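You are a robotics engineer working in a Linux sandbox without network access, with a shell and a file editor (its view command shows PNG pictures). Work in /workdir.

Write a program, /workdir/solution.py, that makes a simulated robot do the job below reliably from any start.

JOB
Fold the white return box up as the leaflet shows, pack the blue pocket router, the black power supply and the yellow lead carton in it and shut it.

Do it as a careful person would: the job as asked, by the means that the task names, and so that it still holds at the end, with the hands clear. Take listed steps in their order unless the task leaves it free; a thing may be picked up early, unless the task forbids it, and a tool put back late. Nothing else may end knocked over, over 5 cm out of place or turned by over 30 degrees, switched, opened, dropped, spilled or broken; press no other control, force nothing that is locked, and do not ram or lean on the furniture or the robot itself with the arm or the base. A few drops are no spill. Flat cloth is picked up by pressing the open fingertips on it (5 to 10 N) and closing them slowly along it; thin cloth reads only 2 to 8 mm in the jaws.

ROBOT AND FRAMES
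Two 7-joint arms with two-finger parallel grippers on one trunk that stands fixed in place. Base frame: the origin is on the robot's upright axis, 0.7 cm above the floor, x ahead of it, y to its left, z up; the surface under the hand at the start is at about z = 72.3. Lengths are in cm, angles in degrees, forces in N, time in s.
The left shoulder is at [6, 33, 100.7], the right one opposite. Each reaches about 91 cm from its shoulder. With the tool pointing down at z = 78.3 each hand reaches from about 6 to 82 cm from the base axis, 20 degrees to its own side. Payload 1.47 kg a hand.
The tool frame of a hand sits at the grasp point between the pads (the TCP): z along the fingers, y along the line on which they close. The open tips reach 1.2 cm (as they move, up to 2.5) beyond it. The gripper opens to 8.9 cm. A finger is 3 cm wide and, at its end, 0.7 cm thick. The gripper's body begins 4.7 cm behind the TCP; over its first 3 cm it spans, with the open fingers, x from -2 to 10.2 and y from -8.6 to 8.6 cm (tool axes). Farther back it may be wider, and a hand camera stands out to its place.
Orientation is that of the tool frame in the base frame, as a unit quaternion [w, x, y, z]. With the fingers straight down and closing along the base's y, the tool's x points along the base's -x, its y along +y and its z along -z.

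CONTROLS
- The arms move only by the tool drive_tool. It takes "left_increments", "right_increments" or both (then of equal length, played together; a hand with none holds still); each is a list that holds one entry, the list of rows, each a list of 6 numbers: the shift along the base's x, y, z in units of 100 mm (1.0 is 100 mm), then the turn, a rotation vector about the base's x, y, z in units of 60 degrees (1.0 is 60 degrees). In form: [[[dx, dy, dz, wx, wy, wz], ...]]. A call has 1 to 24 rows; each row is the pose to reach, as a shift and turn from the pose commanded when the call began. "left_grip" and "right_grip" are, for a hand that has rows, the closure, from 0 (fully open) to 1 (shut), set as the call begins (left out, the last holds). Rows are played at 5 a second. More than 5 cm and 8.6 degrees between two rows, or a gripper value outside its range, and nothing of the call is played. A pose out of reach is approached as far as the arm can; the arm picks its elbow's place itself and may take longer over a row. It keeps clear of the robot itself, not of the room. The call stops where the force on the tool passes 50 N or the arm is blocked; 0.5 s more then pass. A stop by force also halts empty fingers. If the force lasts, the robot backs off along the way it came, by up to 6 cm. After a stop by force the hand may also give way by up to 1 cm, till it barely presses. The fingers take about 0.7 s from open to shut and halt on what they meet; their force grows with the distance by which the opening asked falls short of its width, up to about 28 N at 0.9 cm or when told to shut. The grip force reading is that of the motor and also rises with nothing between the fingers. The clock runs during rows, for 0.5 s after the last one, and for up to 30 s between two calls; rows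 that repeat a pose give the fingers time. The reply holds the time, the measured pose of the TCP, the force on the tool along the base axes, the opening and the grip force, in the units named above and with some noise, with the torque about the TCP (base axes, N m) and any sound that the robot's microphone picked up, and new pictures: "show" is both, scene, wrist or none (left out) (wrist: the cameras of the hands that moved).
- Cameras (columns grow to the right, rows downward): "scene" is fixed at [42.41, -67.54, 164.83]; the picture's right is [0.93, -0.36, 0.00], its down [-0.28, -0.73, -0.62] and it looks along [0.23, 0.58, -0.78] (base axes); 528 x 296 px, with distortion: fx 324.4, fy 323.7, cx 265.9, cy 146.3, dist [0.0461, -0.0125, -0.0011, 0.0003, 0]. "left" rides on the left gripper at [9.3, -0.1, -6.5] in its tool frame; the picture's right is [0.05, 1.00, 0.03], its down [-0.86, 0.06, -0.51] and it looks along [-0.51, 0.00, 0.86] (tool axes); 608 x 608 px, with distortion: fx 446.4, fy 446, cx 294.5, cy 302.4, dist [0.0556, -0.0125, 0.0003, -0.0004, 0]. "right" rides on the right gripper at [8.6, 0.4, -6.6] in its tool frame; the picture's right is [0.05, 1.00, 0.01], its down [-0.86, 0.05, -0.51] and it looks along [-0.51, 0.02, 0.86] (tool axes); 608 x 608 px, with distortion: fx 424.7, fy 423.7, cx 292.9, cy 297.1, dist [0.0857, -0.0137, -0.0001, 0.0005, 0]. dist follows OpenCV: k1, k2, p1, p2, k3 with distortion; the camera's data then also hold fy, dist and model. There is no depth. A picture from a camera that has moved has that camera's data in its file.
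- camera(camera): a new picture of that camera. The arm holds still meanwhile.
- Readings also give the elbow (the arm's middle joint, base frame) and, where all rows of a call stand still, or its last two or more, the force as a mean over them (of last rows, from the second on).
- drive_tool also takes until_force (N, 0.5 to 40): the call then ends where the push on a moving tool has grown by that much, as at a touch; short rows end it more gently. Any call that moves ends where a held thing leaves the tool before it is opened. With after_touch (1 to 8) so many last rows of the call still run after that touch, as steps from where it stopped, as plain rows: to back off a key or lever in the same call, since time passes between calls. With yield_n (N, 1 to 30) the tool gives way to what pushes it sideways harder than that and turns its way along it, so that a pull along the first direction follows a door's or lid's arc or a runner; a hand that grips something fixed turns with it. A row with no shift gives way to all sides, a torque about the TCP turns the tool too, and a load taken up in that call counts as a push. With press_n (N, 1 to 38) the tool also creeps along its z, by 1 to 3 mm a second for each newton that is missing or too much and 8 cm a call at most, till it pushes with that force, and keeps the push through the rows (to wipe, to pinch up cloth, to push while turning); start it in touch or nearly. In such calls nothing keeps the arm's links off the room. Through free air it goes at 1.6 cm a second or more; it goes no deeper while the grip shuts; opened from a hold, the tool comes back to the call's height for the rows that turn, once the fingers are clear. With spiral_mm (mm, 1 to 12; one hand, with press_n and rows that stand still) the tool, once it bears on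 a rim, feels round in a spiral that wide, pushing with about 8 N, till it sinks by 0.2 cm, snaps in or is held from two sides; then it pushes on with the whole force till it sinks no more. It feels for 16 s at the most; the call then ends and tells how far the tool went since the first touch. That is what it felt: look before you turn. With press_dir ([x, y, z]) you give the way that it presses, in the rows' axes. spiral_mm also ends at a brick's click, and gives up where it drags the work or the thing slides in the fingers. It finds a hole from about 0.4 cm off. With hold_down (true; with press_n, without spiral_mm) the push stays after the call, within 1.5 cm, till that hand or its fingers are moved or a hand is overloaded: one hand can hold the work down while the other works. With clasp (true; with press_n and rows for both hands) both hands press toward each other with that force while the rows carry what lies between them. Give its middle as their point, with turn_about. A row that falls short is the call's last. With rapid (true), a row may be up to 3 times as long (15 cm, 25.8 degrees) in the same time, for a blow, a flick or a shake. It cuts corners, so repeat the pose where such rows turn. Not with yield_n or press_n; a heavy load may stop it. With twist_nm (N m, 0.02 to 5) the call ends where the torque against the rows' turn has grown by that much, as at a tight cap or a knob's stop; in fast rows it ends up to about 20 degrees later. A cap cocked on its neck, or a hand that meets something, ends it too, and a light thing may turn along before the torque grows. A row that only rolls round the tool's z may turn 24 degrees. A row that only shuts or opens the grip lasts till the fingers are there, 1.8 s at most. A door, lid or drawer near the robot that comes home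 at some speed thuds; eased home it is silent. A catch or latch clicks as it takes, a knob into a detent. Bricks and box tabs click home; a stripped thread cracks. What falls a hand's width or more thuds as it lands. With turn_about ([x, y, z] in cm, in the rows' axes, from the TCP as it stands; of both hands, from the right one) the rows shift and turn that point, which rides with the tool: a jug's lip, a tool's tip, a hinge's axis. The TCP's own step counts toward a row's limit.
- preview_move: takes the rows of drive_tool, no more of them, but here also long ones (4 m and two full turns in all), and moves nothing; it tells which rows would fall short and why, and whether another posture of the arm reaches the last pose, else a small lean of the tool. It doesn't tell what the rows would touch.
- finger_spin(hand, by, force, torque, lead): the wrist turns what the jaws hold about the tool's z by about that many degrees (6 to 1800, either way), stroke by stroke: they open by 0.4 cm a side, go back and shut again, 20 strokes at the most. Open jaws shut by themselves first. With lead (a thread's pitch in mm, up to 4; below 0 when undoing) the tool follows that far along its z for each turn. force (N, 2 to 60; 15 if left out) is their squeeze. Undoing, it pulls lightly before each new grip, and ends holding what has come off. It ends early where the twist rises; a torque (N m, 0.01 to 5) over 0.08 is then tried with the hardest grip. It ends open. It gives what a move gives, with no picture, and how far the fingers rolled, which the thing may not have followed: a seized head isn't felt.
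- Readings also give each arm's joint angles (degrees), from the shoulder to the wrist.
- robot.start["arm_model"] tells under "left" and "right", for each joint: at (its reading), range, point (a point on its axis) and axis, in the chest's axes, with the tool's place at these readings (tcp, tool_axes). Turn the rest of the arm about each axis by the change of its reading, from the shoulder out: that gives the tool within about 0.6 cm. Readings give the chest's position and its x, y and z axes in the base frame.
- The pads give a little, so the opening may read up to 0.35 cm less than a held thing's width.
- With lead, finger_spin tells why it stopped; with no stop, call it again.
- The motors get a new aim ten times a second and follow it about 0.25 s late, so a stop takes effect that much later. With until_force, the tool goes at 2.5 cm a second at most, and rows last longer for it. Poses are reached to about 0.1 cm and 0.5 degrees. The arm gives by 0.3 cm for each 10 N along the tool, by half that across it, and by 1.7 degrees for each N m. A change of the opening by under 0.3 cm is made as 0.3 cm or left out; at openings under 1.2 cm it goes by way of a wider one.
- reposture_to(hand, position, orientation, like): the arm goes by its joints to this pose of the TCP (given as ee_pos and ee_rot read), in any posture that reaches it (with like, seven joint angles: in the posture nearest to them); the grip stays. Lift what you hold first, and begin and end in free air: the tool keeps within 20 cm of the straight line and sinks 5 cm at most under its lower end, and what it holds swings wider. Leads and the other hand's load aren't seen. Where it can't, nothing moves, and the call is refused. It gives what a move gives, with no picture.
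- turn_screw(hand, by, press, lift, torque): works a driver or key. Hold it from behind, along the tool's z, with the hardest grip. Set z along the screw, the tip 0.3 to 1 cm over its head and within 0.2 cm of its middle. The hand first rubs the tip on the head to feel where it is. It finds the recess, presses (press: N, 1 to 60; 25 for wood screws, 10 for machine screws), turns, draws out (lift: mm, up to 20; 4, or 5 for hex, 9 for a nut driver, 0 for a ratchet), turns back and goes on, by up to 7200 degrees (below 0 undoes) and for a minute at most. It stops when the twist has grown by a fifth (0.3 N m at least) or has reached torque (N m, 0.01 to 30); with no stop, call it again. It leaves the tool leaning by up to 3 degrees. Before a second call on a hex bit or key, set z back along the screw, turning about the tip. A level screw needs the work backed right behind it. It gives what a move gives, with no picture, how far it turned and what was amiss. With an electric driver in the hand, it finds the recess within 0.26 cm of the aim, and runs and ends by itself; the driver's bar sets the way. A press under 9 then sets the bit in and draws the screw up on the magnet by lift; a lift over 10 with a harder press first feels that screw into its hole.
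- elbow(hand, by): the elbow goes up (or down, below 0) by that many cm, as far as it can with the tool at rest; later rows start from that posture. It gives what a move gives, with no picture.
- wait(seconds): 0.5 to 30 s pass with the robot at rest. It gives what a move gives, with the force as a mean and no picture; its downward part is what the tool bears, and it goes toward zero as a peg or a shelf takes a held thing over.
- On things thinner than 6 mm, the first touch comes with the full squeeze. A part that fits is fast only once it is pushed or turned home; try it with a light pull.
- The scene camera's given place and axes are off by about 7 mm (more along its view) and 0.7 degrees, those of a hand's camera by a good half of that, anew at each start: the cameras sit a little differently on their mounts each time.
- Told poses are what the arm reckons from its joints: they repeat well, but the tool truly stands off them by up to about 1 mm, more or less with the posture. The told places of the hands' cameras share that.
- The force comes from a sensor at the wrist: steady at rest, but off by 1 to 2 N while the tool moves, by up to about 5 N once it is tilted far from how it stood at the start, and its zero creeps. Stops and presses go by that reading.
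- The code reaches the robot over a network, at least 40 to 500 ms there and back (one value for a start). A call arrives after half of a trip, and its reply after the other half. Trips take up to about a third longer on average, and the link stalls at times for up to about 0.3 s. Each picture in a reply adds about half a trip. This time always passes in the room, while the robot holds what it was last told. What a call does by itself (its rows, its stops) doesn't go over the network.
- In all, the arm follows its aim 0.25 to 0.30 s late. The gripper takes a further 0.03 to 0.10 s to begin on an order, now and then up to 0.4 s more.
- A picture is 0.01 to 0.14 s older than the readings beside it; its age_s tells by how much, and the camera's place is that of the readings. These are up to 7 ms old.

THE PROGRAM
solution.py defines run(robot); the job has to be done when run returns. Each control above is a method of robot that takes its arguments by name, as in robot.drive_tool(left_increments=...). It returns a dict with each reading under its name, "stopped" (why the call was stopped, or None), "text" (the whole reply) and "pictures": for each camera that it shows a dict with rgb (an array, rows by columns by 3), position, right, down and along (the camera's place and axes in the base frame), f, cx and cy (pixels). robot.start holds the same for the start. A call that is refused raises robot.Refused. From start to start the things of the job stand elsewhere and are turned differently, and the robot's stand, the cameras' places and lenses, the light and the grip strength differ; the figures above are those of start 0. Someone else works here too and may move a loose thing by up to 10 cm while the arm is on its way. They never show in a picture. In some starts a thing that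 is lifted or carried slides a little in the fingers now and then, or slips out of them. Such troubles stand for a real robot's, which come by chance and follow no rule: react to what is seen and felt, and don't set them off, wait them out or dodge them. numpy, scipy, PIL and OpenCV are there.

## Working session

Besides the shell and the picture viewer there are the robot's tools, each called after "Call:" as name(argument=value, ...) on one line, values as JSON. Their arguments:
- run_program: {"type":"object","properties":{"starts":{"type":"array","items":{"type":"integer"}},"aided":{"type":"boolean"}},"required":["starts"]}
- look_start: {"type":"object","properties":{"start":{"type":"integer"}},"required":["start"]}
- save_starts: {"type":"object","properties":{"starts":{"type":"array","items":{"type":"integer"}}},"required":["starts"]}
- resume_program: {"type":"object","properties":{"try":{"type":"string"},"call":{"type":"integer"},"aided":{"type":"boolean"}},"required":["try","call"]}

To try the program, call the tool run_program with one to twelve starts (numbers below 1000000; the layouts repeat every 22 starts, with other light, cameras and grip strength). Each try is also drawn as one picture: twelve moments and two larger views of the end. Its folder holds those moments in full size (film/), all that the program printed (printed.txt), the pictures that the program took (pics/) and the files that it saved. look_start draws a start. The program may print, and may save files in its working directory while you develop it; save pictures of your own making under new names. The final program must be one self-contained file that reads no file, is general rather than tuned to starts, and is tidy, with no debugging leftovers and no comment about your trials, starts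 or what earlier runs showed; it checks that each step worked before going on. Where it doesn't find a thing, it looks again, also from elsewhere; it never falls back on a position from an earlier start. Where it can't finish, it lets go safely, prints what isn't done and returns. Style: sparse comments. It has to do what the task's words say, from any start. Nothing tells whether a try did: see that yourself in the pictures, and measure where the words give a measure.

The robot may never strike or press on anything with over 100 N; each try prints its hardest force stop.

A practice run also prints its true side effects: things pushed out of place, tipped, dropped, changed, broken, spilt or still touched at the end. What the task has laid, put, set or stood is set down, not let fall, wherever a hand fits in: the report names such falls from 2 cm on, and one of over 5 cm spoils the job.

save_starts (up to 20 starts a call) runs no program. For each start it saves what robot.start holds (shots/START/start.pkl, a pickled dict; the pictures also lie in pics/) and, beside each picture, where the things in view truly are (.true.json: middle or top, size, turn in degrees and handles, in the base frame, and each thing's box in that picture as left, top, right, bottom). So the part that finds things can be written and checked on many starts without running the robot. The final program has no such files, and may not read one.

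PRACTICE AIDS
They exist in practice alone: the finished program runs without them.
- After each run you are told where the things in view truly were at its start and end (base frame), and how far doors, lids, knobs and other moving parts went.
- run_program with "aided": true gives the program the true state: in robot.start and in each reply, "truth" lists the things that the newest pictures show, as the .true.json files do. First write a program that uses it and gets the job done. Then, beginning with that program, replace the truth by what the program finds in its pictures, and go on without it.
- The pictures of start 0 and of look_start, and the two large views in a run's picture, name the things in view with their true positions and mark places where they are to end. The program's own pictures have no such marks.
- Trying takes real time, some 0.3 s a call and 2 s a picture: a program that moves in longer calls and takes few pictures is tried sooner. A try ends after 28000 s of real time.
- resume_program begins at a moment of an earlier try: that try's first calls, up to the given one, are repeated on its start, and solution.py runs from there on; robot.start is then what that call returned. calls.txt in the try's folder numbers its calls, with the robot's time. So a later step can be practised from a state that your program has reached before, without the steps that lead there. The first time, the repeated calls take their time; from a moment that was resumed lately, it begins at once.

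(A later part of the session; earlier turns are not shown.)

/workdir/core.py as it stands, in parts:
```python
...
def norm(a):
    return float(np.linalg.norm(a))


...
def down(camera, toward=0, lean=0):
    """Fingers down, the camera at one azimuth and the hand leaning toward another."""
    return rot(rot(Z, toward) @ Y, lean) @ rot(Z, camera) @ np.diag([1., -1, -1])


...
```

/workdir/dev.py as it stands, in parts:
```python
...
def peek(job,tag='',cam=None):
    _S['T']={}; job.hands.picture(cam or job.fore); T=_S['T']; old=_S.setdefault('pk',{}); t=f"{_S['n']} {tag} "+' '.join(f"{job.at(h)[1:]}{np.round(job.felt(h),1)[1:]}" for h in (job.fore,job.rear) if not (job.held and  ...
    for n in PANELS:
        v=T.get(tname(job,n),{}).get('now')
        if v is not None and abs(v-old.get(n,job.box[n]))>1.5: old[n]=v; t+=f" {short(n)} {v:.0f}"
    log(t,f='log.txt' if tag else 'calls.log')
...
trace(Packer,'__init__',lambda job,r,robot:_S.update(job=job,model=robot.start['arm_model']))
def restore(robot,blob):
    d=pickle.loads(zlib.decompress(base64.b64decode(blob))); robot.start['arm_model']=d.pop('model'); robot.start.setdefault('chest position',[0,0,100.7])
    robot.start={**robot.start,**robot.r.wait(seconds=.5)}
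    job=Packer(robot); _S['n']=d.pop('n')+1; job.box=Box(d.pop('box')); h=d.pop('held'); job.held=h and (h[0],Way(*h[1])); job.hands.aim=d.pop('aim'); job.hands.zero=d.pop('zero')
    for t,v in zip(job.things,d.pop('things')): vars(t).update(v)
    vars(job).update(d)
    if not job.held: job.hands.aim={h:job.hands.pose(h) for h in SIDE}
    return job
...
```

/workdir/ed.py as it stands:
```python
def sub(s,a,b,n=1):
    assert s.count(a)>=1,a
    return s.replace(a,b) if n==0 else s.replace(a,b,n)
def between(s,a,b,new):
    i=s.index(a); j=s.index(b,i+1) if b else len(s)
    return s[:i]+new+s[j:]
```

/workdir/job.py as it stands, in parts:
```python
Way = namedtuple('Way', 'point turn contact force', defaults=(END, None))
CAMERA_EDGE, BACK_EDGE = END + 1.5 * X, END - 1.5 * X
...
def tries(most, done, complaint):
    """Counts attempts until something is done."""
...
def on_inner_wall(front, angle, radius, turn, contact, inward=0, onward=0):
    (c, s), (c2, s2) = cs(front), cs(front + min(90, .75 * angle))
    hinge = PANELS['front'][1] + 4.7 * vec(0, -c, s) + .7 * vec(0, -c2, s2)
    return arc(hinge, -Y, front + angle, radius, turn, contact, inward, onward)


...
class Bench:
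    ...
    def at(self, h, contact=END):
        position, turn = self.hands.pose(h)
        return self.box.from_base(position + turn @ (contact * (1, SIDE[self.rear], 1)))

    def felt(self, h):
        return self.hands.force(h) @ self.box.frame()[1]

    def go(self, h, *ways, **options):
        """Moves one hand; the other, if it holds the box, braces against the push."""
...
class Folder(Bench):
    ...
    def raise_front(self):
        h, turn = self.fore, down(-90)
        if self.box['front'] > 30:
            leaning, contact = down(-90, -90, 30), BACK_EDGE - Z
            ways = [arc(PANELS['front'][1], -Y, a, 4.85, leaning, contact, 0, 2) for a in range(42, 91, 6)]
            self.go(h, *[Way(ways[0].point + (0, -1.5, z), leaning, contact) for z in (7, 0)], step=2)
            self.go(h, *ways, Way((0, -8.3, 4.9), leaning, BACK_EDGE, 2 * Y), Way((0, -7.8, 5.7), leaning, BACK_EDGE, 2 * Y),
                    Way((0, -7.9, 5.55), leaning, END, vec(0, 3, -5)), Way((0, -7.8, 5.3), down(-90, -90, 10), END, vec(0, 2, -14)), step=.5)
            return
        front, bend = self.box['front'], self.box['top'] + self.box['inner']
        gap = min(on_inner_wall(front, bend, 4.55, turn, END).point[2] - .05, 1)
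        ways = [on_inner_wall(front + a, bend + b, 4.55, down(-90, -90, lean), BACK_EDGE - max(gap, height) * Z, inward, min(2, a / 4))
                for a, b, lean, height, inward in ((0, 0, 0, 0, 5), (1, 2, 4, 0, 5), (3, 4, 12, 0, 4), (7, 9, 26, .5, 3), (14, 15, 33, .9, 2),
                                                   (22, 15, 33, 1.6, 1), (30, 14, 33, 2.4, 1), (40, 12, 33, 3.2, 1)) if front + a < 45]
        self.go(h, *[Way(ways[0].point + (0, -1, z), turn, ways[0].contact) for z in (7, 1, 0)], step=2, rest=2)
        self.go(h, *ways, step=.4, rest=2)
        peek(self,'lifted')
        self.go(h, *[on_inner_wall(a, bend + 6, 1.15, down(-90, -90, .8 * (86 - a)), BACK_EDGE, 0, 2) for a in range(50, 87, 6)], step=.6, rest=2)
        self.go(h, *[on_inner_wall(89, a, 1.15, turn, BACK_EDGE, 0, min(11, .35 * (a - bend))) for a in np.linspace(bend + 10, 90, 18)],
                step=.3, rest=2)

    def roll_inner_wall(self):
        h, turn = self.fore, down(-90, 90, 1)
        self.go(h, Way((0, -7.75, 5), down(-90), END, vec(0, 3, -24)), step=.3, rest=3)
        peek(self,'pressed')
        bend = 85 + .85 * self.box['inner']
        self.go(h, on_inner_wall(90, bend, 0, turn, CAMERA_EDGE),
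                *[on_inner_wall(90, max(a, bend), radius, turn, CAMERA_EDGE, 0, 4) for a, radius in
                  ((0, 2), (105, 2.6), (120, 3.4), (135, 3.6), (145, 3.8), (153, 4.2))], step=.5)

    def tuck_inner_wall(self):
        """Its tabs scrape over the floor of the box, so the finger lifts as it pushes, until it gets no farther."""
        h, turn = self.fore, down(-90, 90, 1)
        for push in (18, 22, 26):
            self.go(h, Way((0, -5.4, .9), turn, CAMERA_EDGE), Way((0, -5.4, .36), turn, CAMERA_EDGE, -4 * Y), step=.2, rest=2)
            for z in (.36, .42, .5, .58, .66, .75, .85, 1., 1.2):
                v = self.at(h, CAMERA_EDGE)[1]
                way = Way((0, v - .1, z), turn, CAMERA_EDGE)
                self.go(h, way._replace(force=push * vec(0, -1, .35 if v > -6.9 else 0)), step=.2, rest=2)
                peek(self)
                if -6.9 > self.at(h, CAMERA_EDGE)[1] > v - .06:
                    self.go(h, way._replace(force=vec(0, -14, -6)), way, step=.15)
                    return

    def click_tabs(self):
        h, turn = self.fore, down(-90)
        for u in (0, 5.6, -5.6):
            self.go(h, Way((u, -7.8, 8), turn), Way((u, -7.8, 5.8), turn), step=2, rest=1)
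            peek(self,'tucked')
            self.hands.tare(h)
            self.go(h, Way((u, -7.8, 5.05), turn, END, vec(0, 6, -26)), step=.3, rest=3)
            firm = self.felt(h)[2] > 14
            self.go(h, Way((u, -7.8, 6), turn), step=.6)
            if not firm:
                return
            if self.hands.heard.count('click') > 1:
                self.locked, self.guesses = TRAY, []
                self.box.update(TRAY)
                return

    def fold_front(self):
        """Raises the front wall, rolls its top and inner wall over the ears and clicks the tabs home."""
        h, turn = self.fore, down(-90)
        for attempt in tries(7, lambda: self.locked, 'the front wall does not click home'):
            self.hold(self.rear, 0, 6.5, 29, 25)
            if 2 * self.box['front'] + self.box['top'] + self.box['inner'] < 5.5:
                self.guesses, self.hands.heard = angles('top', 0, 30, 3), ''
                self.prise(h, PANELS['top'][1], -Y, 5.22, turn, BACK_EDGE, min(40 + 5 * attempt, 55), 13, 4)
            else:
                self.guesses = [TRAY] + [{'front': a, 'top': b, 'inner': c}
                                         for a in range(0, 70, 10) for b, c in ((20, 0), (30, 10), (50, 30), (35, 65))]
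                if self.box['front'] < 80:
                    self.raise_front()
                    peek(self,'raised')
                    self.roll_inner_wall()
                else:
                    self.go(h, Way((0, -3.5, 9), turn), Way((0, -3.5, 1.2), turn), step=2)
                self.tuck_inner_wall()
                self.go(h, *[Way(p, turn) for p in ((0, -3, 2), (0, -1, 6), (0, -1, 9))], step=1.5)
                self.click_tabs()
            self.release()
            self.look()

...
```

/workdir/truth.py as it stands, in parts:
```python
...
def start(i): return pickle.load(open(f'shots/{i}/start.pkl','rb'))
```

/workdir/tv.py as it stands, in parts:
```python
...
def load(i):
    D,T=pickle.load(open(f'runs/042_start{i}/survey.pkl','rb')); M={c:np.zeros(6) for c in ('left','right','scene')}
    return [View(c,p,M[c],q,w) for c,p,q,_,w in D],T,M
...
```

```bash
cd /workdir && cat pack.py; cat off.py ed.py tn.py
```

```text
OVERVIEWS = (20, 28), (12, 44), (26, 44), (24, 14), (4, 24)
CLEAR = 20
TABLE_GRID = np.arange(15, 105.), np.arange(-70, 71.)


def closure(opening):
    return 1 - opening / 8.9


def tip_length(opening):
    return np.sqrt(5.5 ** 2 - (opening / 2 - .9) ** 2) - 3


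class Packer(Folder):
    def __init__(self, robot):
        super().__init__(robot)
        self.things = things_to_pack()
        self.room, self.packed = None, []

    def notice(self, thing, views, around=None):
        found = [spot_thing(view, self.white[view.name], thing, self.edge, around) for view in views]
        best = max(filter(None, found), key=lambda match: match[0], default=None)
        if best:
            _, thing.at, thing.yaw, thing.size = best
        return bool(best)

    def overview(self, depth, y):
        """Both cameras look down from this far beyond the table's edge, leaning where the arms fall short."""
        for h in SIDE:
            self.rise(h, CLEAR)
        x = self.edge[0][0] + depth
        turn = down(0, 180, 28 + 1.3 * max(x - 60, 0))
        self.hands.move({h: [(vec(min(x, 60), s * y, self.box['z'] + 35), turn)] for h, s in SIDE.items()}, grip=1, rest=2)
        return [self.view(h) for h in SIDE]

    def search(self, thing):
        if not any(self.notice(thing, self.overview(*place)) for place in OVERVIEWS):
            raise Failed(f'the {thing.name} was not found')

    def find_things(self):
        """Finds the three things, and maps how far each place on the table is from anything else that stands there."""
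        views = self.survey()[2:] + self.overview(*OVERVIEWS[0]) + self.overview(*OVERVIEWS[1])
        points = grid(*TABLE_GRID, self.box['z'])
        free = np.any([wood_seen(view, self.white[view.name], points, self.edge) for view in views], 0) | (self.depth(points) < 2)
        for panel in PANELS.values():
            free |= within(panel[3], self.box.from_base(points), 2)
        for thing in self.things:
            if not self.notice(thing, views):
                self.search(thing)
            free |= np.linalg.norm(points - thing.at, axis=-1) < 8
        free = cv2.morphologyEx(np.uint8(free), cv2.MORPH_CLOSE, np.ones((3, 3)))
        self.room = cv2.distanceTransform(free, cv2.DIST_L2, 5)

    def room_at(self, point):
        return self.room[tuple(int(np.clip(round(p - axis[0]), 0, len(axis) - 1)) for p, axis in zip(point, TABLE_GRID))]

    def hand_for(self, point):
        return max(SIDE, key=lambda h: self.spare(h, point))

    def over_lid(self, points, margin):
        u, v, _ = self.box.from_base(points).T
        return self.box['back'] > 10 and np.any((abs(u) < 10 + margin) & (v > 15 - margin) & (v < 28 + margin))

    def camera_for(self, h, point, yaw):
        """The better of the two ways to turn the hand, for the wrist's range and for the camera's room."""
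        bearing = heading(point - self.hands.arm[h].shoulder)

        def cost(azimuth):
            camera, roll = point + 10 * rot(Z, azimuth) @ X, abs(wrap(azimuth - bearing))
            return 100 * (roll > 160) + 30 * self.over_lid(camera, 4) - 3 * min(self.room_at(camera), 6) + roll / 60

        return min((yaw, yaw + 180), key=cost)

    def travel(self, h, pose, grip):
        """Takes an empty hand over the box to a pose, with the other hand out of its way."""
        other = 'left' if h == 'right' else 'right'
        height = max(self.box.height() + 4, 9)
        for hand in SIDE:
            self.rise(hand, height)
        aside = vec(46, 34 * SIDE[other], self.box['z'] + 28), down(50 * SIDE[other])
        if norm(self.hands.aim[other][0] - aside[0]) > 1:
            self.hands.move({other: [aside]})
        above = np.maximum(pose[0], (-np.inf, -np.inf, self.box['z'] + height + TIP))
        self.hands.move({h: [self.hands.arm[h].within_reach((above, pose[1])), pose]}, grip=grip, rest=2)

    def seen_in_place(self, h, thing):
        """Looks at a thing from where the hand is, else from two other sides, else all over the table."""
        at, yaw, home = thing.at, thing.yaw, self.hands.aim[h]
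        bearing = heading(at - self.hands.arm[h].shoulder)
        seen = self.notice(thing, [self.view(h)], at)
        for camera, lean in ((0, 22), (70 * SIDE[h], 12)):
            if not seen:
                turn = down(bearing + camera, bearing + 180, lean)
                self.rise(h, CLEAR)
                above = self.hands.aim[h]
                self.hands.move({h: [self.hands.arm[h].within_reach((at - 24 * turn[:, 2], turn))]}, rest=2)
                seen = self.notice(thing, [self.view(h)], at)
                self.hands.move({h: [above, home]})
        if not seen:
            self.search(thing)
        return seen and norm(thing.at - at) < 2.5 and abs(wrap(thing.yaw - yaw, 180)) < 15

    def pull_closer(self, h, thing):
        """Hooks the shut fingers, leaning, behind a thing that is too far off for an upright grip."""
        arm = self.hands.arm[h]
        radial = rot(Z, heading(thing.at - arm.shoulder)) @ X

        def hook():
            k = max(range(4), key=lambda k: rot(Z, thing.yaw + 90 * k) @ X @ radial)
            away = rot(Z, thing.yaw + 90 * k) @ X
            tip = thing.at + (thing.size[k % 2] / 2 + 3.3) * away + .9 * Z
            for lean in range(10, 46, 2):
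                turn = down(self.camera_for(h, thing.at, heading(away) + 90), heading(-radial), lean)
                if arm.spare_reach((tip - turn @ END + 6 * Z, turn)) > 1:
                    break
            return tip - turn @ END, turn, away

        position, turn, away = hook()
        self.travel(h, (position + 12 * Z - 8 * radial, turn), 1)
        if self.seen_in_place(h, thing):
            position, turn, away = hook()
            pull = (2.5 - self.spare(h, thing.at)) / (away @ radial)
            self.hands.move({h: [(position + 5 * Z, turn)]}, rest=1)
            if not self.hands.move({h: [(position, turn)]}, step=.5, until_force=5):
                self.hands.move({h: [(position - (pull + 1.6) * away, turn)]}, step=.5, until_force=12)
                thing.at = thing.at - pull * away
            self.hands.move({h: [(self.hands.aim[h][0] + away + 8 * Z, turn)]})

    def squeeze(self, h, width):
        """Shuts the jaws step by step until something halts them."""
        for opening in np.arange(width + .5, width - 1.5, -.35):
            self.hands.move({h: [self.hands.aim[h]]}, grip=closure(opening), rest=2)
            if self.hands.opening(h) > opening + .15 and self.hands.last[h + '_gripper_force'] > 12:
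                return self.hands.opening(h) < width + 1
        return False

    def pick(self, thing):
        for _ in range(10):
            h = self.hand_for(thing.at)
            if self.spare(h, thing.at) < .8:
                self.pull_closer(h, thing)
                continue
            camera = self.camera_for(h, thing.at, thing.yaw)
            self.travel(h, self.hands.arm[h].within_reach((thing.at + 13 * Z, down(camera))), 0)
            if not self.seen_in_place(h, thing):
                continue
            turn, width = down(camera + wrap(thing.yaw - camera, 180)), thing.size[1]
            grasp = thing.at + (.6 + tip_length(width)) * Z
            self.hands.move({h: [(grasp + 3.2 * Z, turn)]}, grip=closure(width + 2.2), step=3, rest=1)
            if not self.hands.move({h: [(grasp, turn)]}, step=.4, until_force=4) and self.squeeze(h, width):
                return h
            self.hands.move({h: [self.hands.aim[h]]}, grip=closure(self.hands.opening(h) + 1.5), rest=2)
        raise Failed(f'the {thing.name} could not be picked up')

    def gripping(self, h):
        return self.hands.opening(h) > 1.5 and self.hands.last[h + '_gripper_force'] > 5

    def set_down(self, h, height):
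        """Lowers a gripped thing until it touches, at about this height of the hand, and lets go of it."""
        position, turn = self.hands.aim[h]
        for z, step, force in ((height + .8, .5, 3), (height - .5, .12, 2)):
            if not self.gripping(h) or z < position[2] and self.hands.move({h: [(vec(*position[:2], z), turn)]}, step=step, until_force=force):
                break
        self.hands.move({h: [self.hands.aim[h]]}, grip=closure(self.hands.opening(h) + 1), rest=3)
        self.rise(h, 11, 1.5)

    def put(self, h, thing, place, camera, height):
        """Carries a gripped thing at this height and sets it down. Where there is no room for it, it goes back."""
        def carry(a, b):
            poses = [(position + z * Z, turn) for (position, turn), z in ((a, height), (b, height), (b, min(height, 6.5)))]
            self.hands.move({h: [self.hands.arm[h].within_reach(pose) for pose in poses]}, step=2.5, rest=1)
            if not self.gripping(h):
                raise Failed(f'the {thing.name} slipped out')

        start = self.hands.aim[h]
        end = place + (start[0][2] - thing.at[2]) * Z, down(camera)
        carry(start, end)
        if self.hands.move({h: [(end[0] + 1.3 * Z, end[1])]}, step=.5, until_force=3) and self.gripping(h):
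            carry(end, start)
            end = start
        self.set_down(h, end[0][2])
        thing.at, thing.yaw = vec(*end[0][:2], self.box['z']), split_turn(end[1])[0]
        self.hands.move({h: [self.hands.aim[h]]}, grip=0, rest=3)
        self.seen_in_place(h, thing)

    def in_the_way(self, points, goal, margin=0):
        def covers(box, v, half):
            return np.any(np.all(abs(box.from_base(points)[:, :2] - (0, v)) - margin < half, 1))

        return (covers(goal, 7.7, (21, 27.7)) or covers(goal, 7, (6, 32))
                or any(covers(box, 7, (16, 26.5)) for box in self.drag_path(goal)[1:]))

    def parking_place(self, h, thing, goal):
        shape = thing.outline() - thing.at
        places = grid(np.arange(28, 76., 1.5), SIDE[h] * np.arange(10, 53., 1.5), self.box['z']).reshape(-1, 3)
        for place in sorted(places, key=lambda p: norm(p - thing.at)):
            if (self.depth(place) > 7 and self.room_at(place) > 9 and 4 < self.spare(h, place) < 42
                    and all(norm(place - other.at) > 11 for other in self.things if other is not thing)
                    and not self.in_the_way(place + shape, goal, 2.5)):
                return place
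        raise Failed(f'there is no room to put the {thing.name} aside')

    def clear_table(self, goal, far_ones=False):
        def lies_well():
            return not self.in_the_way(thing.outline(), goal) and not (far_ones and self.spare(self.hand_for(thing.at), thing.at) < 1.5)

        for thing in sorted(self.things, key=lambda thing: -abs(thing.at[1])):
            for _ in tries(3, lies_well, f'the {thing.name} is in the way'):
                h = self.pick(thing)
                place = self.parking_place(h, thing, goal)
                self.put(h, thing, place, self.camera_for(h, place, thing.yaw), 3.3)

    def lay_out(self):
        goal = self.working_place()
        self.clear_table(goal)
        self.look()
        for _ in tries(6, lambda: self.box.apart(goal) < .9, 'the flat box does not slide into reach'):
            self.drag(goal)
            self.look()
        self.clear_table(self.box, True)
        self.look()

    def lies_inside(self, thing):
        """Whether it is clear of the wings, the flap and the places of the things that are still to come."""
        u, v, _ = points = self.box.from_base(thing.outline()).T
        for other in self.things:
            half = other.size[::1 if other.across else -1] / 2 - .3
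            if other is not thing and other.name not in self.packed and np.all(abs(points[:2].T - other.slot) < half, 1).any():
                return False
        return np.all(abs(u) < 9.1) and np.all(abs(v - .3) < 7.8)

    def pack(self):
        self.rock_forward()
        for thing in self.things:
            for _ in tries(4, lambda: thing.name in self.packed, f'the {thing.name} does not lie in the box'):
                h = self.pick(thing)
                place = self.box.to_base((*thing.slot, CARD))
                camera = heading(self.box.frame()[1] @ (X if thing.across else -Y))
                self.put(h, thing, place, camera, self.box.height() + 3.5 if self.over_lid(np.linspace(thing.at, place, 20), 9) else 6.5)
                self.rise(h, CLEAR)
                self.look()
                if self.lies_inside(thing):
                    self.packed.append(thing.name)

    def let_go(self):
        """Sets down what is gripped and draws both hands back, the one that holds the box last."""
        order, self.held = sorted(SIDE, key=lambda h: bool(self.held) and self.held[0] == h), None
        for h in order:
            if self.gripping(h):
                self.set_down(h, self.box['z'] + 2.8)
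            position, turn = self.hands.aim[h]
            if position[2] < self.box['z'] + 26:
                self.hands.move({h: [self.hands.arm[h].within_reach((position - 7 * turn[:, 2], turn))]}, step=1.5)
            self.rise(h, CLEAR)

    def carry_out(self, step):
        """Tries a step a few times, letting go and looking again after each mishap."""
        for attempt in range(5):
            try:
                if attempt:
                    self.let_go()
                    if attempt == 4:
                        break
                    if self.room is not None:
                        self.look()
                step()
                return True
            except (Failed, self.hands.robot.Refused) as trouble:
                print('Trouble:', trouble)
        return False


def run(robot):
    job = Packer(robot)
    steps = [('find the box and the three things', job.find_things), ('lay the box out', job.lay_out),
             ('fold the sides', job.fold_sides), ('fold the ears', job.fold_ears), ('fold the front wall', job.fold_front),
             ('raise the back wall', job.raise_back), ('fold the wings', job.fold_wings), ('fold the flap', job.fold_flap),
             ('pack the things', job.pack), ('shut the lid', job.shut_lid), ('draw the hands back', job.let_go)]
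    while steps and job.carry_out(steps[0][1]):
        del steps[0]
    if steps:
        print('Not done:', ', '.join(what for what, _ in steps))
"offline access to the looks of a run"
import pickle,glob,json,zlib,base64,re,sys
exec(''.join(open(f'/workdir/{n}.py').read()+'\n' for n in ('core','vision','job','pack')))
np.set_printoptions(precision=2,suppress=True,linewidth=200)
TN={'front':'front wall','top':'wall top','inner':'inner wall','back':'back wall','lid':'lid','flap':'lid flap'}
def tname(rear,n):
    if isinstance(n,str): return TN.get(n)
    return ('right ' if n[1]*SIDE[rear]>0 else 'left ')+{'wing':'lid wing'}.get(n[0],n[0])
def load_pic(f):
    p=json.load(open(f[:-3]+'json')); p={k:np.array(v) if isinstance(v,list) else v for k,v in p.items()}; p['rgb']=cv2.imread(f)[...,::-1]; return p
class Run:
    def __init__(s,name):
        s.d=glob.glob(f'/workdir/runs/{name}*')[0] if '_' not in name else f'/workdir/runs/{name}'
        s.L={l['n']:l for l in pickle.load(open(s.d+'/looks.pkl','rb'))}
        cams=[int(l.split()[0]) for l in open(s.d+'/calls.txt') if l.split()[0].isdigit() and 'camera' in l]
        fs=[f for f in sorted(glob.glob(s.d+'/pics/*.png'),key=lambda f:int(f.split('/')[-1].split('_')[0])) if '/000_' not in f]
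        s.pic=dict(zip(cams[::-1],fs[::-1]))
    def look(s,n):
        l=s.L[n]; st=pickle.loads(zlib.decompress(base64.b64decode(l['state'])))
        views=[View(h,load_pic(s.pic[k]),st['mounts'][h],*l['poses'][h]) for h,k in (('left',n-1),('right',n))]
        box=Box(l['after']); true=box.changed({p:l['T'][tname(st['rear'],p)]['now'] for p in PANELS if tname(st['rear'],p) in l['T']})
        return views,box,true,st,l
def draw(view,box,im=None,col=(0,255,0),k=2,reach=.35):
    if im is None: im=cv2.resize(view.data['rgb'][...,::-1].copy(),None,fx=k,fy=k,interpolation=cv2.INTER_CUBIC)
    m=match_outline(box,view,reach)
    if m:
        for p,w in zip(m['pixels'],m['weight']): cv2.circle(im,tuple(np.int32((p+.5)*k)),2,col if w>.5 else (0,0,255),-1)
    return im
def sub(s,a,b,n=1):
    assert s.count(a)>=1,a
    return s.replace(a,b) if n==0 else s.replace(a,b,n)
def between(s,a,b,new):
    i=s.index(a); j=s.index(b,i+1) if b else len(s)
    return s[:i]+new+s[j:]
"thing detector on all labelled sightings"
exec(open('/workdir/off.py').read())
import os
D=pickle.load(open('/workdir/old_notices.pkl','rb'))
for f in sorted(glob.glob('/workdir/runs/*/notices.pkl')):
    R=Run(f.split('/')[-2])
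    for o in pickle.load(open(f,'rb')):
        if o['n'] in R.pic: D.append(dict(o,run=f.split('/')[-2],f=R.pic[o['n']]))
T={t.name[:5].strip():t for t in things_to_pack()}
def get(o): return View(o['h'],load_pic(o['f']),o['mount'],o['pose'],o['opening'])
if __name__=='__main__':
  E={}; pat=sys.argv[1] if len(sys.argv)>1 else ''
  for i,o in enumerate(D):
    if not re.search(pat,o['run']+' '+o['thing']+' '+'far close'.split()[o['close']]): continue
    v=get(o); c=vec(*o['c'],o['edge'][0][2]+1); t=T[o['thing']]
    t.at,t.yaw=c,o['yaw'] or 0
    vis=v.plan(c+(t.outline()-c)[None]*1.15)[1].all()
    r=spot_thing(v,o['white'],t,o['edge'],c if o['close'] else None)
    e=None if r is None else (norm((r[1]-c)[:2]),0 if o['yaw'] is None else abs(wrap(r[2]-o['yaw'],180)))
    if vis or r: E.setdefault((o['thing'],o['close']),[]).append(e)
    if (r is None and vis and o['close']) or (e and (e[0]>((1.15 if o["thing"]=="black" else .7) if o['close'] else 1.5) or e[1]>(5 if o['close'] else 12))): print(i,o['run'],o['n'],o['thing'],o['close'],e and np.round(e,1),r and (round(r[0],2),r[3]))
  for k,v in sorted(E.items()):
    a=np.array([e for e in v if e]); print(k,len(a),'/',len(v),np.median(a,0),a.max(0))
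```

```bash
cd /workdir && for s in 2 19 20 11 13 17; do echo "## $s"; grep -E "fold_front|lifted|raised|pressed|tucked|fold_ears |fold_sides" runs/058_start$s/log.txt | sed "s/'//g; s/  */ /g; s/\[ /[/g; s/ \]/]/g; s/\([ [-]\)0\./\1./g" | cut -c1-200 | head -12; done
```

```text
## 2
116 fold_sides t205 q0.92 (55.3,-9.1,87.6) err[.05 .13 .02]0.07 side+ 87/88 fear+ -13/-13 bear+ -14
136 fold_sides t259 q0.90 (55.4,-9.1,87.6) err[.08 .15 .02]0.11 side- 88/89 fear- -18/-18 bear- -19/-18
165 fold_ears t312 q0.89 (55.3,-9.1,87.7) err[.06 .16 .02]0.10
194 fold_ears t365 q0.84 (55.3,-9.1,87.7) err[.05 .14 .02]0.09
214 fold_front t398 q0.85 (55.3,-9.0,87.7) err[.06 .15 .02]0.12 top 10/9 inner 0/4
225 lifted [-13.9 4.33][-4. 1.5] front 44 top 17 inner 8 fear+ 85 bear+ 83 fear- 82
228 raised [-7.64 5.5][.7 14.1] front 94 top 61 inner 13 fear+ 115 side- 80 fear- 115
230 pressed [-7.61 5.32][-5.4 30.9] top 65 fear+ 117 side- 82 fear- 117
249 raised [-8.66 4.33][-13. .8] front 105 top 36 side+ 68 fear+ 151 side- 68 fear- 151 bear- 82
251 pressed [-8.38 4.07][-10.8 11.9] front 111 side+ 60 fear+ 153 side- 60 fear- 153
## 19
122 fold_sides t234 q0.87 (55.7,-9.0,88.2) err[-.05 .09 .01]-.06 side+ 87/88 fear+ -13/-13 bear+ -14
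142 fold_sides t291 q0.86 (55.8,-8.9,88.3) err[-.01 .13 .01]-.10 side- 87/88 fear- -15/-15 bear- -15/-15
171 fold_ears t348 q0.88 (55.8,-8.9,88.3) err[.02 .15 .01]0.02
200 fold_ears t406 q0.80 (55.8,-8.9,88.3) err[.01 .12 .01]0.02
220 fold_front t441 q0.81 (55.8,-8.9,88.3) err[.01 .08 .01]-.08 top 14/8 inner 0/5
231 lifted [-13.79 4.36][-4.7 1.1] front 44 top 15 inner 9 fear+ 82 bear+ 84 side- 85 fear- 83 bear- 83
234 raised [-7.69 5.6][-.2 16.4] front 95 top 57 inner 13 side+ 80 fear+ 125 side- 78 fear- 118
236 pressed [-7.59 5.43][-5.6 34.4] top 63 inner 12 side- 80 fear- 120
255 raised [-8.65 4.22][-11.5 2.8] front 105 top 33 side+ 68 fear+ 151 side- 68 fear- 151
257 pressed [-8.41 3.93][-11.2 12.7] front 110 side+ 61 fear+ 152 side- 61 fear- 152
## 20
150 fold_sides t273 q0.89 (56.2,-8.9,95.5) err[-.02 .15 .01]0.05 side+ 87/88 fear+ -12/-13 bear+ -14
170 fold_sides t328 q0.89 (56.2,-8.8,95.5) err[.02 .07 .01]0.10 side- 88/88 fear- -16/-17 bear- -17/-17
199 fold_ears t384 q0.86 (56.2,-8.9,95.5) err[.01 .04 .01]0.09
231 fold_ears t458 q0.83 (56.2,-8.9,95.5) err[-.01 .02 .01]0.07 fear+ 81/83
251 fold_front t493 q0.84 (56.2,-8.7,95.5) err[.01 .21 .01]0.08 top 8/8 inner 0/5
262 lifted [-14.09 4.2][-3.6 .3] front 42 top 16 inner 9 fear+ 83 bear+ 84 fear- 83 bear- 81
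265 raised [-7.68 5.55][-.9 15.4] front 94 top 59 inner 14 side+ 81 fear+ 124 side- 79 fear- 116
267 pressed [-7.65 5.39][-5.7 32.2] top 64 fear+ 121 side- 81 fear- 118
286 raised [-8.59 4.35][-10.7 2.7] front 106 top 34 side+ 68 fear+ 151 side- 68 fear- 151
288 pressed [-8.36 3.98][-11.3 12.] front 111 side+ 60 fear+ 153 side- 60 fear- 153
307 raised [-7.51 5.02][.4 14.7] front 103 top 50 side+ 70 fear+ 139 side- 69 fear- 140
309 pressed [-7.4 5.12][.2 32.9] front 104 top 55 inner 8 fear+ 146 fear- 147
## 11
129 fold_sides t239 q0.90 (40.9,-8.8,85.2) err[. -.04 .03]0.04 side+ 88/88 fear+ -14/-15 bear+ -15
154 fold_sides t304 q0.89 (40.9,-8.8,85.2) err[.04 -.04 .03]-.04 side- 87/88 fear- -12/-13 bear- -14/-13
183 fold_ears t361 q0.89 (41.0,-8.7,85.2) err[.04 -.01 .03]-.03
215 fold_ears t436 q0.83 (41.0,-8.8,85.2) err[.05 -.05 .03]-.03
236 fold_front t472 q0.84 (41.0,-8.7,85.2) err[.04 -. .03]-.02 top 13/7 inner 0/6
247 lifted [-13.52 4.54][-4.2 .8] front 46 inner 10 bear+ 81 bear- 83
250 raised [-7.65 5.54][-.5 16.7] front 91 top 60 inner 18 fear+ 99 fear- 99
252 pressed [-7.56 5.06][-4.2 26.5] top 80 inner 10 side+ 88 side- 88
314 tucked [-7.71 5.8][-.2 .6] back 0
323 fold_front t600 q0.45 (40.7,-10.2,84.0) err[-.01 2.1 .03]-.01 front 89/90 top 89/81 inner 90/98 side+ 90/90 fear+ 90/90 side- 90/90 fear- 89/90
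348 tucked [-7.82 5.76][.1 -.2] inner 98
357 fold_front t657 q0.73 (40.4,-12.4,84.1) err[-.01 -.06 .03]0.02 front 41/90 top 35/82 inner 65/98 bear+ 83/81
## 13
114 fold_sides t255 q0.90 (52.1,-8.9,96.2) err[.02 .02 .07]-.02 side+ 87/88 fear+ -13/-13 bear+ -14
134 fold_sides t317 q0.89 (52.1,-8.9,96.2) err[.01 .02 .07]-.02 side- 87/88 fear- -13/-13 bear- -14/-13
163 fold_ears t386 q0.86 (52.0,-8.9,96.1) err[-.03 .05 .07]-.09 bear- -13/-13
195 fold_ears t474 q0.84 (52.0,-8.9,96.2) err[-.03 -.06 .07]-.07
216 fold_front t518 q0.81 (52.0,-8.8,96.1) err[-.05 .06 .07]-.02 top 11/9 inner 0/5
227 lifted [-13.5 4.53][-4.2 1.1] front 46 inner 9 bear- 83
230 raised [-7.55 5.33][1.3 11.6] front 91 top 65 inner 14 fear+ 102 fear- 101
232 pressed [-7.46 4.92][-2.2 23.7] top 81 inner 9 side+ 88 side- 88
263 tucked [-7.76 5.83][-.1 .4] top 80 inner 99
272 fold_front t634 q0.75 (51.9,-9.0,95.7) front 90/89 top 90/89 inner 90/90 side+ 90/90 fear+ 90/90 side- 90/90 fear- 90/90
## 17
113 fold_sides t197 q0.88 (51.6,9.0,-89.6) err[.09 .08 .03]0.18 side+ 87/88 fear+ -13/-13 bear+ -13
133 fold_sides t249 q0.87 (51.6,9.0,-89.6) err[.08 .08 .03]0.08 side- 87/88 fear- -17/-18 bear- -19/-18
162 fold_ears t303 q0.86 (51.6,9.0,-89.6) err[.09 .02 .03]0.07
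194 fold_ears t375 q0.80 (51.6,9.0,-89.6) err[.1 .04 .03]0.09
214 fold_front t408 q0.83 (51.7,9.1,-89.7) err[.1 -. .03]0.11 top 14/9 inner 0/3
225 lifted [-13.68 4.49][-4.1 1.1] front 44 top 17 inner 7 bear+ 81
228 raised [-7.64 5.36][1.7 11.7] front 91 top 68 inner 12 side+ 85 fear+ 102 fear- 102
230 pressed [-7.55 5.][-2.3 25.] top 83 inner 7 side+ 88 side- 88
252 tucked [-7.85 5.85][-.1 .5] top 77 inner 102
261 fold_front t482 q0.76 (51.6,9.1,-89.4) front 90/89 top 90/90 inner 90/89 side+ 90/90 fear+ 90/90 side- 90/90 fear- 90/90
```

```bash
cd /workdir && ./C 058_start2 214 240 200; echo; ./C 058_start13 214 270 160
```

```text
214 fold_front t398 q0.85 (55.3,-9.0,87.7) err[.06 .15 .02]0.12 top 10/9 inner 0/4
215 hold:711 B[-.03 5.23 9.7][.4 -. -.3] 
216 hold:712 B[-.05 5.16 1.83][.1 .3 -.1] 
217 hold:714 B[-.05 5.17 1.86][. .3 -.1] 
218 hold:717 B[-.03 5.23 .84][.5 -.3 28.8] 
219 look:743 F[.02 -12.03 17.08][-.5 -.1 .4] g1.00 w0.0 18.5 
221 hold t409 q0.83 (55.3,-9.0,87.7) err[.07 .11 .02]0.11
222 raise_front:968 F[-.01 -20.59 .11][-.4 . .5] B[-.03 5.27 .84][.6 -.4 28.7] 
223 raise_front:969 F[.07 -17.48 2.94][-.7 -1.1 -.8] B[-.03 5.27 .83][-.3 2.7 30.] 
224 raise_front:969 F[.11 -13.9 4.33][.1 -4. 1.5] B[-.02 5.28 .83][-.7 1.9 29.8] 
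226 raise_front:971 F[.04 -9.68 6.77][.2 -2. 1.4] B[-.01 5.28 .83][-.7 2. 29.8] 
227 raise_front:972 F[.04 -7.64 5.5][-1.2 .7 14.1] B[-.02 5.28 .84][.8 -.5 28.5] 
229 roll_inner_wall:977 F[.04 -7.61 5.32][-3.7 -5.4 30.9] B[-.01 5.28 .83][.8 2. 28.8] 
231 roll_inner_wall:980 F[.46 -3.8 5.29][-1.8 -.8 5.4] B[.11 5.37 .91][-1.1 .3 2.4] {stopped: stopped in row 19 (right hand): the force on the tool passed its limit at 58 N (the readings are fro}
232 let_go:1436 F[.47 -3.75 12.05][.1 .1 .4] 
233 rise:702 F[.41 -3.78 19.73][-.1 .2 .2] 
234 let_go:1436 B[.06 8.31 7.06][-. -.1 -.] 
235 rise:702 B[.1 8.31 19.89][-. -.1 .2] 
236 look:743 F[-.06 -12.14 16.77][-.2 -.2 .1] g1.00 w0.0 19.1 B[.03 12.98 16.87][.2 -.1 .] g1.00 w0.0 22.3 
238 carry_out t443 q0.80 (55.5,-8.9,87.8) err[.07 .2 .02]0.04 front 51/52 top 37/36 inner 68/12
239 hold:711 B[-.04 5.14 9.52][-.1 -.4 -.1] 
240 hold:712 B[-.03 5.07 1.67][.4 .1 -.1] 

214 look:743 F[-.05 -12. 17.06][-.6 -.1 .7] g1.00 w0.0 20.0 B[.03 12.98 17.07][-.1 .3 -.] g1.00 w0.0 22.6 
216 fold_front t518 q0.81 (52.0,-8.8,96.1) err[-.05 .06 .07]-.02 top 11/9 inner 0/5
217 hold:711 B[.06 5.2 9.72][.2 .1 -.] 
218 hold:712 B[.09 5.12 1.86][.1 -.1 -.] 
219 hold:714 B[.08 5.1 1.89][. -.1 -.1] 
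220 hold:717 B[-. 5.17 .76][.2 .2 28.2] 
221 look:743 F[-.01 -11.92 16.98][-.4 -.3 .6] g1.00 w0.0 20.6 
223 hold t533 q0.81 (52.0,-8.9,96.3) err[-.13 -.08 .07]-.05 top 16 bear+ 82/83
224 raise_front:968 F[-.09 -20.38 .39][-.3 -.3 .3] B[.06 5.3 .77][.5 .2 28.2] 
225 raise_front:969 F[-.02 -17.05 3.14][.3 -1.9 -.9] B[.06 5.31 .76][.4 1.3 26.9] 
226 raise_front:969 F[.06 -13.5 4.53][-.4 -4.2 1.1] B[.06 5.32 .76][.2 1.6 27.4] 
228 raise_front:971 F[-.01 -9.5 6.73][.3 -2.3 2.] B[.06 5.32 .76][.2 1.6 27.3] 
229 raise_front:972 F[-.04 -7.55 5.33][-.3 1.3 11.6] B[.07 5.33 .76][.5 .2 28.1] 
231 roll_inner_wall:977 F[-.04 -7.46 4.92][-.3 -2.2 23.7] B[.06 5.32 .76][. 1.5 28.4] 
233 roll_inner_wall:980 F[-.01 -3.76 1.25][-.5 2.1 4.4] B[.06 5.33 .77][.6 -2.8 27.5] 
234 tuck_inner_wall:988 F[-.04 -3.84 .42][.3 2.9 2.] B[.06 5.33 .77][.5 -2.8 27.8] 
235 tuck_inner_wall:992 F[-.02 -4.2 .4][-1.3 12.2 -3.3] B[.06 5.33 .77][.8 -8.1 27.4] 
236 [-4.2 .4][12.2 -3.3] front 89 top 96 inner 62 side+ 90 fear+ 90 side- 90 fear- 90
237 tuck_inner_wall:992 F[-.04 -4.26 .55][-.4 15.7 -3.8] B[.05 5.31 .79][.8 -8.4 27.6] 
238 [-4.26 .55][15.7 -3.8] top 94 inner 65
239 tuck_inner_wall:992 F[-.05 -4.35 .57][-.3 15.5 -3.9] B[.05 5.27 .8][.9 -8.9 28.1] 
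240 [-4.35 .57][15.5 -3.9] top 88 inner 75
241 tuck_inner_wall:992 F[-.02 -4.69 .64][-1.4 12.6 -3.6] B[.05 5.25 .8][1.1 -9.3 28.4] 
242 [-4.69 .64][12.6 -3.6] top 84 inner 81
243 tuck_inner_wall:992 F[-.04 -4.95 .77][-.4 13. -3.7] B[.05 5.25 .81][1. -9.4 28.5] 
244 [-4.95 .77][13. -3.7] top 78 inner 90
245 tuck_inner_wall:992 F[-.03 -5.22 .79][-.5 13.3 -3.6] B[.05 5.24 .81][1.1 -9.5 28.4] 
246 [-5.22 .79][13.3 -3.6] top 73 inner 98
247 tuck_inner_wall:992 F[-.04 -5.54 .9][-.7 13. -3.8] B[.04 5.23 .82][1. -9.6 28.6] 
248 [-5.54 .9][13. -3.8] top 70 inner 107
249 tuck_inner_wall:992 F[-. -5.78 .94][.9 13.8 .5] B[.03 5.26 .78][1. -9.3 28.1] 
250 [-5.78 .94][13.8 .5] inner 109
251 tuck_inner_wall:992 F[-.06 -5.96 .95][.8 15.4 -2.9] B[.02 5.21 .77][1. -9.7 28.] 
252 [-5.96 .95][15.4 -2.9] top 72
253 tuck_inner_wall:988 F[-.02 -4.19 .32][-.4 -.2 .6] B[.03 5.2 .76][1.5 -4.5 26.7] 
254 tuck_inner_wall:992 F[.24 -5.93 .68][-1.2 2.3 -.7] B[.02 5.23 .77][.3 -9. 27.2] 
255 [-5.93 .68][2.3 -.7] top 78 inner 102
256 tuck_inner_wall:992 F[.16 -6.04 .69][1.7 22.4 3.3] B[. 5.16 .77][.8 -10.3 27.6] 
257 [-6.04 .69][22.4 3.3]
258 tuck_inner_wall:992 F[.14 -6.08 .68][1.4 22.9 1.8] B[.01 5.15 .78][.9 -10.9 27.8] 
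259 [-6.08 .68][22.9 1.8]
260 tuck_inner_wall:995 F[-. -6.06 .51][-.5 1.9 1.6] B[. 5.09 .77][.7 -2.7 27.7] {heard: click, click}
261 fold_front:1032 F[-.04 -.98 9.05][-.4 -.4 .5] B[. 5.1 .77][.5 -2.4 27.7] 
262 click_tabs:1001 F[-.04 -7.76 5.83][-.3 -.1 .4] B[.01 5.1 .77][.7 -2.8 27.5] 
264 click_tabs:1004 F[-.3 -7.5 4.83][-3.8 -3.3 24.4] B[.01 5.09 .76][1.3 -.1 26.2] 
265 click_tabs:1006 F[-.02 -7.81 5.97][-.3 -.1 .] B[. 5.1 .77][.7 -2.6 27.6] 
266 release:725 B[.04 5.19 .95][-.2 -.4 .2] 
267 rise:702 B[.08 5.33 9.01][-.3 .2 -.6] 
268 rise:702 B[.03 5.24 10.98][-. .2 -.2] 
269 rise:702 F[-.04 -7.74 11.09][-.4 . .] 
270 look:743 F[.03 -12. 17.][-.2 -.2 .2] g1.00 w0.0 20.0 B[.04 27. 17.05][-.1 .6 .1] g1.00 w0.0 21.9 
```

```bash
cd /workdir && ./C 058_start11 251 323 170 | grep -v "^[0-9]* \[[^a-z]*$" | sed 's/tuck_inner_wall://'; echo; ./C 058_start17 229 256 160 | sed 's/tuck_inner_wall://'
```

```text
251 roll_inner_wall:977 F[-.06 -7.56 5.06][-1. -4.2 26.5] B[-.09 5.16 .88][-.8 1.8 29.7] 
253 roll_inner_wall:980 F[-.06 -3.76 1.33][-.3 2.4 4.7] B[-.1 5.17 .89][-. -2.4 28.4] 
254 988 F[-.08 -3.83 .4][.4 3.2 2.] B[-.1 5.17 .89][-.1 -2.4 28.5] 
255 992 F[-.09 -4.15 .36][.1 11.6 -2.4] B[-.09 5.16 .9][-.1 -7.5 28.7] 
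256 [-4.15 .36][11.6 -2.4] front 89 top 97 inner 62 side+ 90 fear+ 90 side- 90 fear- 90
257 992 F[-.12 -4.23 .47][.4 16. -4.1] B[-.09 5.14 .91][-.2 -7.7 28.8] 
258 [-4.23 .47][16. -4.1] top 95 inner 64
259 992 F[-.11 -4.29 .56][.3 16. -4.1] B[-.1 5.12 .92][-.2 -8. 28.9] 
260 [-4.29 .56][16. -4.1] top 92 inner 68
261 992 F[-.14 -4.6 .58][-.7 12.9 -3.9] B[-.1 5.1 .92][-.1 -8.2 28.6] 
262 [-4.6 .58][12.9 -3.9] top 85 inner 78
263 992 F[-.12 -4.84 .66][-.8 13.6 -3.6] B[-.1 5.09 .92][-.1 -8.4 28.6] 
264 [-4.84 .66][13.6 -3.6] top 80 inner 88
265 992 F[-.14 -5.05 .73][-.5 13.4 -3.7] B[-.1 5.08 .92][-. -8.7 28.5] 
266 [-5.05 .73][13.4 -3.7] top 76 inner 94
267 992 F[-.12 -5.32 .82][-.4 13.5 -3.8] B[-.1 5.06 .94][-. -8.7 28.7] 
268 [-5.32 .82][13.5 -3.8] top 72 inner 101
269 992 F[-.14 -5.66 .99][-.9 11.4 -2.1] B[-.1 5.1 .9][. -8.3 28.2] 
270 [-5.66 .99][11.4 -2.1] top 70 inner 107
271 992 F[-.19 -5.93 .98][1.1 14.2 -2.3] B[-.11 5.06 .91][.1 -8.8 28.] 
272 [-5.93 .98][14.2 -2.3] inner 109
273 988 F[-.07 -4.11 .31][-1.2 -.2 2.4] B[-.1 5.11 .89][-.3 -3.2 28.1] 
274 992 F[-.02 -5.46 .38][-.4 . .7] B[-.1 5.12 .9][-.5 -8.4 28.] 
275 [-5.46 .38][. .7] top 78 inner 101
276 992 F[-.07 -5.9 .36][-.4 16.3 1.9] B[-.1 5.12 .9][-.4 -8.6 27.8] 
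277 [-5.9 .36][16.3 1.9] top 80
278 992 F[-.13 -6.12 .36][-.5 21.5 .7] B[-.13 4.95 .9][.9 -12.1 26.1] 
280 992 F[-.14 -6.19 .37][-.4 23. .6] B[-.14 4.93 .91][1.1 -12.8 25.8] 
282 992 F[-.21 -6.3 .41][-.3 22.6 -1.1] B[-.16 4.91 .91][.8 -12.8 26.] 
284 992 F[-.16 -6.46 .46][-.3 22.6 -1.4] B[-.18 4.9 .92][.5 -12.9 26.3] 
286 992 F[-.22 -6.59 .58][-.4 22.4 -4.3] B[-.17 4.87 .91][-.1 -12.9 27.3] 
288 992 F[-.2 -6.78 .64][-.2 22.9 -5.1] B[-.17 4.86 .91][-.2 -13.2 27.7] 
290 992 F[-.25 -7.04 .79][-.7 22.4 -5.6] B[-.17 4.87 .91][-.3 -13. 27.9] 
291 [-7.04 .79][22.4 -5.6] back 2
292 988 F[-.11 -5.42 .81][-.3 -.1 .5] B[-.17 4.89 .88][. -7.7 27.8] 
293 988 F[-.14 -4.15 .32][-.6 .1 1.4] B[-.18 4.9 .88][-1.1 -5.7 27.5] 
294 992 F[. -5.76 .41][-.2 -. .7] B[-.18 4.92 .88][-1.3 -10.9 27.6] 
295 [-5.76 .41][-. .7] inner 99
296 992 F[-.06 -7.02 .32][.8 6.2 6.3] B[-.18 4.96 .9][-1.2 -11.1 27.5] {heard: click, click}
298 992 F[-.13 -7.28 .35][-.3 24.5 .4] B[-.19 4.84 .88][-.5 -13.2 26.4] 
300 992 F[-.14 -7.57 .38][-.2 24.1 .1] B[-.19 4.9 .91][-. -13. 26.3] 
302 992 F[-.23 -7.95 .4][-.5 22.9 .] B[-.18 4.91 .91][-. -12.8 26.2] 
304 992 F[-.17 -8.32 .48][-.3 24. -.9] B[-.19 4.89 .91][-. -13.2 26.2] 
306 992 F[-.2 -8.69 .55][-.2 23.8 -2.6] B[-.2 4.88 .91][-.1 -13.3 26.3] 
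308 992 F[-.29 -9.12 .67][-.4 23.1 -3.5] B[-.21 4.87 .91][-.3 -13.3 26.4] 
310 992 F[-.28 -9.58 .78][-. 22.8 -4.6] B[-.21 4.86 .91][-.4 -13.3 26.5] 

229 roll_inner_wall:977 F[-.05 -7.55 5.][.5 -2.3 25.] B[-.04 5.18 .82][-.2 1.7 28.7] 
231 roll_inner_wall:980 F[-.05 -3.87 1.28][.1 2.5 4.2] B[-.05 5.18 .82][-.3 -1.5 28.4] 
232 988 F[-.06 -3.9 .42][. 3.3 1.7] B[-.05 5.18 .82][-.8 -2.5 28.4] 
233 992 F[-.07 -4.22 .44][-.2 14.8 -3.7] B[-.04 5.18 .83][-.8 -8.8 28.1] 
234 [-4.22 .44][14.8 -3.7] front 89 top 96 inner 63 side+ 90 fear+ 90 side- 90 fear- 90
235 992 F[-.07 -4.29 .52][.1 16.9 -4.] B[-.04 5.15 .84][-.8 -9. 28.1] 
236 [-4.29 .52][16.9 -4.] top 93 inner 67
237 992 F[-.07 -4.63 .58][-.7 14.9 -3.7] B[-.04 5.13 .84][-.7 -9.3 28.] 
238 [-4.63 .58][14.9 -3.7] top 85 inner 79
239 992 F[-.07 -4.94 .68][-1. 14.9 -3.7] B[-.04 5.12 .85][-.6 -9.5 28.] 
240 [-4.94 .68][14.9 -3.7] top 79 inner 89
241 992 F[-.07 -5.23 .74][-.9 14.9 -3.7] B[-.04 5.1 .85][-.5 -9.6 27.9] 
242 [-5.23 .74][14.9 -3.7] top 73 inner 98
243 992 F[-.03 -5.69 .88][-.9 13.3 -3.] B[-.04 5.11 .83][-.5 -9.6 27.8] 
244 [-5.69 .88][13.3 -3.] top 70 inner 108
245 992 F[-.05 -5.93 .83][1.1 15.4 .4] B[-.06 5.08 .81][-.3 -10. 27.3] 
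246 [-5.93 .83][15.4 .4] top 72
247 992 F[-.09 -5.96 .83][1.4 18.1 -3.4] B[-.07 5.05 .81][-.3 -10.3 27.3] 
248 [-5.96 .83][18.1 -3.4]
249 995 F[-.1 -5.96 .93][-1.7 2.3 .3] B[-.07 5.04 .81][-.6 -1.3 28.2] 
250 fold_front:1032 F[-.08 -1. 9.01][-.5 -.1 .3] B[-.07 5.04 .81][-.5 -1.5 28.2] 
251 click_tabs:1001 F[-.03 -7.85 5.85][-.5 -.1 .5] B[-.07 5.04 .81][-.5 -1.2 28.2] 
253 click_tabs:1004 F[-.28 -7.56 4.91][-4.4 -1.7 27.2] B[-.06 5.04 .8][.7 1.3 26.5] {heard: click, click}
254 click_tabs:1006 F[-.01 -7.87 6.05][-.3 .2 -.4] B[-.07 5.04 .81][-.8 -1.3 28.4] 
255 release:725 B[-.01 5.15 .95][-.4 -.4 -.2] 
256 rise:702 B[-.03 5.14 9.04][-.5 .1 -.2] 
```

```bash
cd /workdir && cp job.py job_058.py && cp pack.py pack_058.py && cp vision.py vision_058.py && cat > B <<'EOF'
#!/usr/bin/env python3
"./B = final; ./B dev = with tracing; ./B RUN:N,RUN:N 'code' = resume after the look at call N"
import sys,glob,pickle
a=sys.argv[1:]
s='\n\n'.join(open(f'/workdir/{n}.py').read().strip('\n')+'\n' for n in ('core','vision','job','pack'))
if a: s+='\n\n'+open('/workdir/dev.py').read()
if len(a)>1:
    blobs=[]
    for rn in a[0].split(','):
        r,n=rn.split(':'); l={l['n']:l for l in pickle.load(open(f'/workdir/runs/{r}/looks.pkl','rb'))}[int(n)]
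        blobs.append(([float(x) for h in ('left','right') for x in l['poses'][h][0][0]],l['state']))
    s+=f"\nBLOB={blobs!r}\ndef resumed(job):\n"+''.join('    '+l+'\n' for l in a[1].split('\n'))
compile(s,'s','exec'); open('/workdir/solution.py','w').write(s)
EOF
python3 - <<'EOF'
exec(open('/workdir/ed.py').read())
s=open('/workdir/dev.py').read()
s=sub(s,"def restore(robot,blob):\n","def restore(robot,blob):\n    blob=min(blob,key=lambda b:norm(np.array(b[0])-np.r_[robot.start['left_ee_pos'],robot.start['right_ee_pos']]))[1]\n")
open('/workdir/dev.py','w').write(s)
s=open('/workdir/job.py').read()
s=sub(s,"""        self.go(h, *[on_inner_wall(89, a, 1.15, turn, BACK_EDGE, 0, min(11, .35 * (a - bend))) for a in np.linspace(bend + 10, 90, 18)],
                step=.3, rest=2)
""","""        self.go(h, *[on_inner_wall(np.interp(a, (50, 90), (89, 84)), a, 1.15, turn, BACK_EDGE, 0, min(11, .35 * (a - bend)))
                     for a in np.linspace(bend + 10, 90, 18)], step=.3, rest=2)

    def press_top(self):
        \"\"\"A wall that leans in wedges between the sides and keeps the ears up, so the finger draws it back as it presses.\"\"\"
        h, turn = self.fore, down(-90)
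        for _ in tries(4, lambda: self.at(h)[2] < 5.15 and self.felt(h)[2] > 18, 'the top of the front wall does not go down'):
            _, v, z = self.at(h)
            self.go(h, Way((0, v, z), turn, END, vec(0, -5, -12)), Way((0, v, 5), turn, END, vec(0, -3, -24)), step=.3, rest=3)
            peek(self,'pressed')
""")
s=sub(s,"""        self.go(h, Way((0, -7.75, 5), down(-90), END, vec(0, 3, -24)), step=.3, rest=3)
        peek(self,'pressed')
""","")
s=sub(s,"""                    self.roll_inner_wall()
""","""                    self.press_top()
                    self.roll_inner_wall()
""")
s=between(s,"        for push in (18, 22, 26):","    def click_tabs","""        home = False
        for push in (18, 20, 22):
            self.go(h, Way((0, -5.4, .9), turn, CAMERA_EDGE), Way((0, -5.4, .36), turn, CAMERA_EDGE, -4 * Y), step=.2, rest=2)
            for z in (.36, .42, .5, .58, .66, .75, .85, .95, 1.05, 1.15):
                v = self.at(h, CAMERA_EDGE)[1]
                way = Way((0, v - .1, z), turn, CAMERA_EDGE)
                self.go(h, way._replace(force=push * vec(0, -1, .35) if v > -6.9 else -17 * Y), step=.2, rest=2)
                peek(self)
                if v < -7.15 or -6.9 > self.at(h, CAMERA_EDGE)[1] > v - .06:
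                    self.go(h, way._replace(force=vec(0, -14, -6)), way, step=.15)
                    return

""").replace("        home = False\n","")
open('/workdir/job.py','w').write(s)
EOF
./B 058_start2:214,058_start19:220,058_start20:251,058_start11:236 'job.fold_front()'
```

```text
(no output)
```

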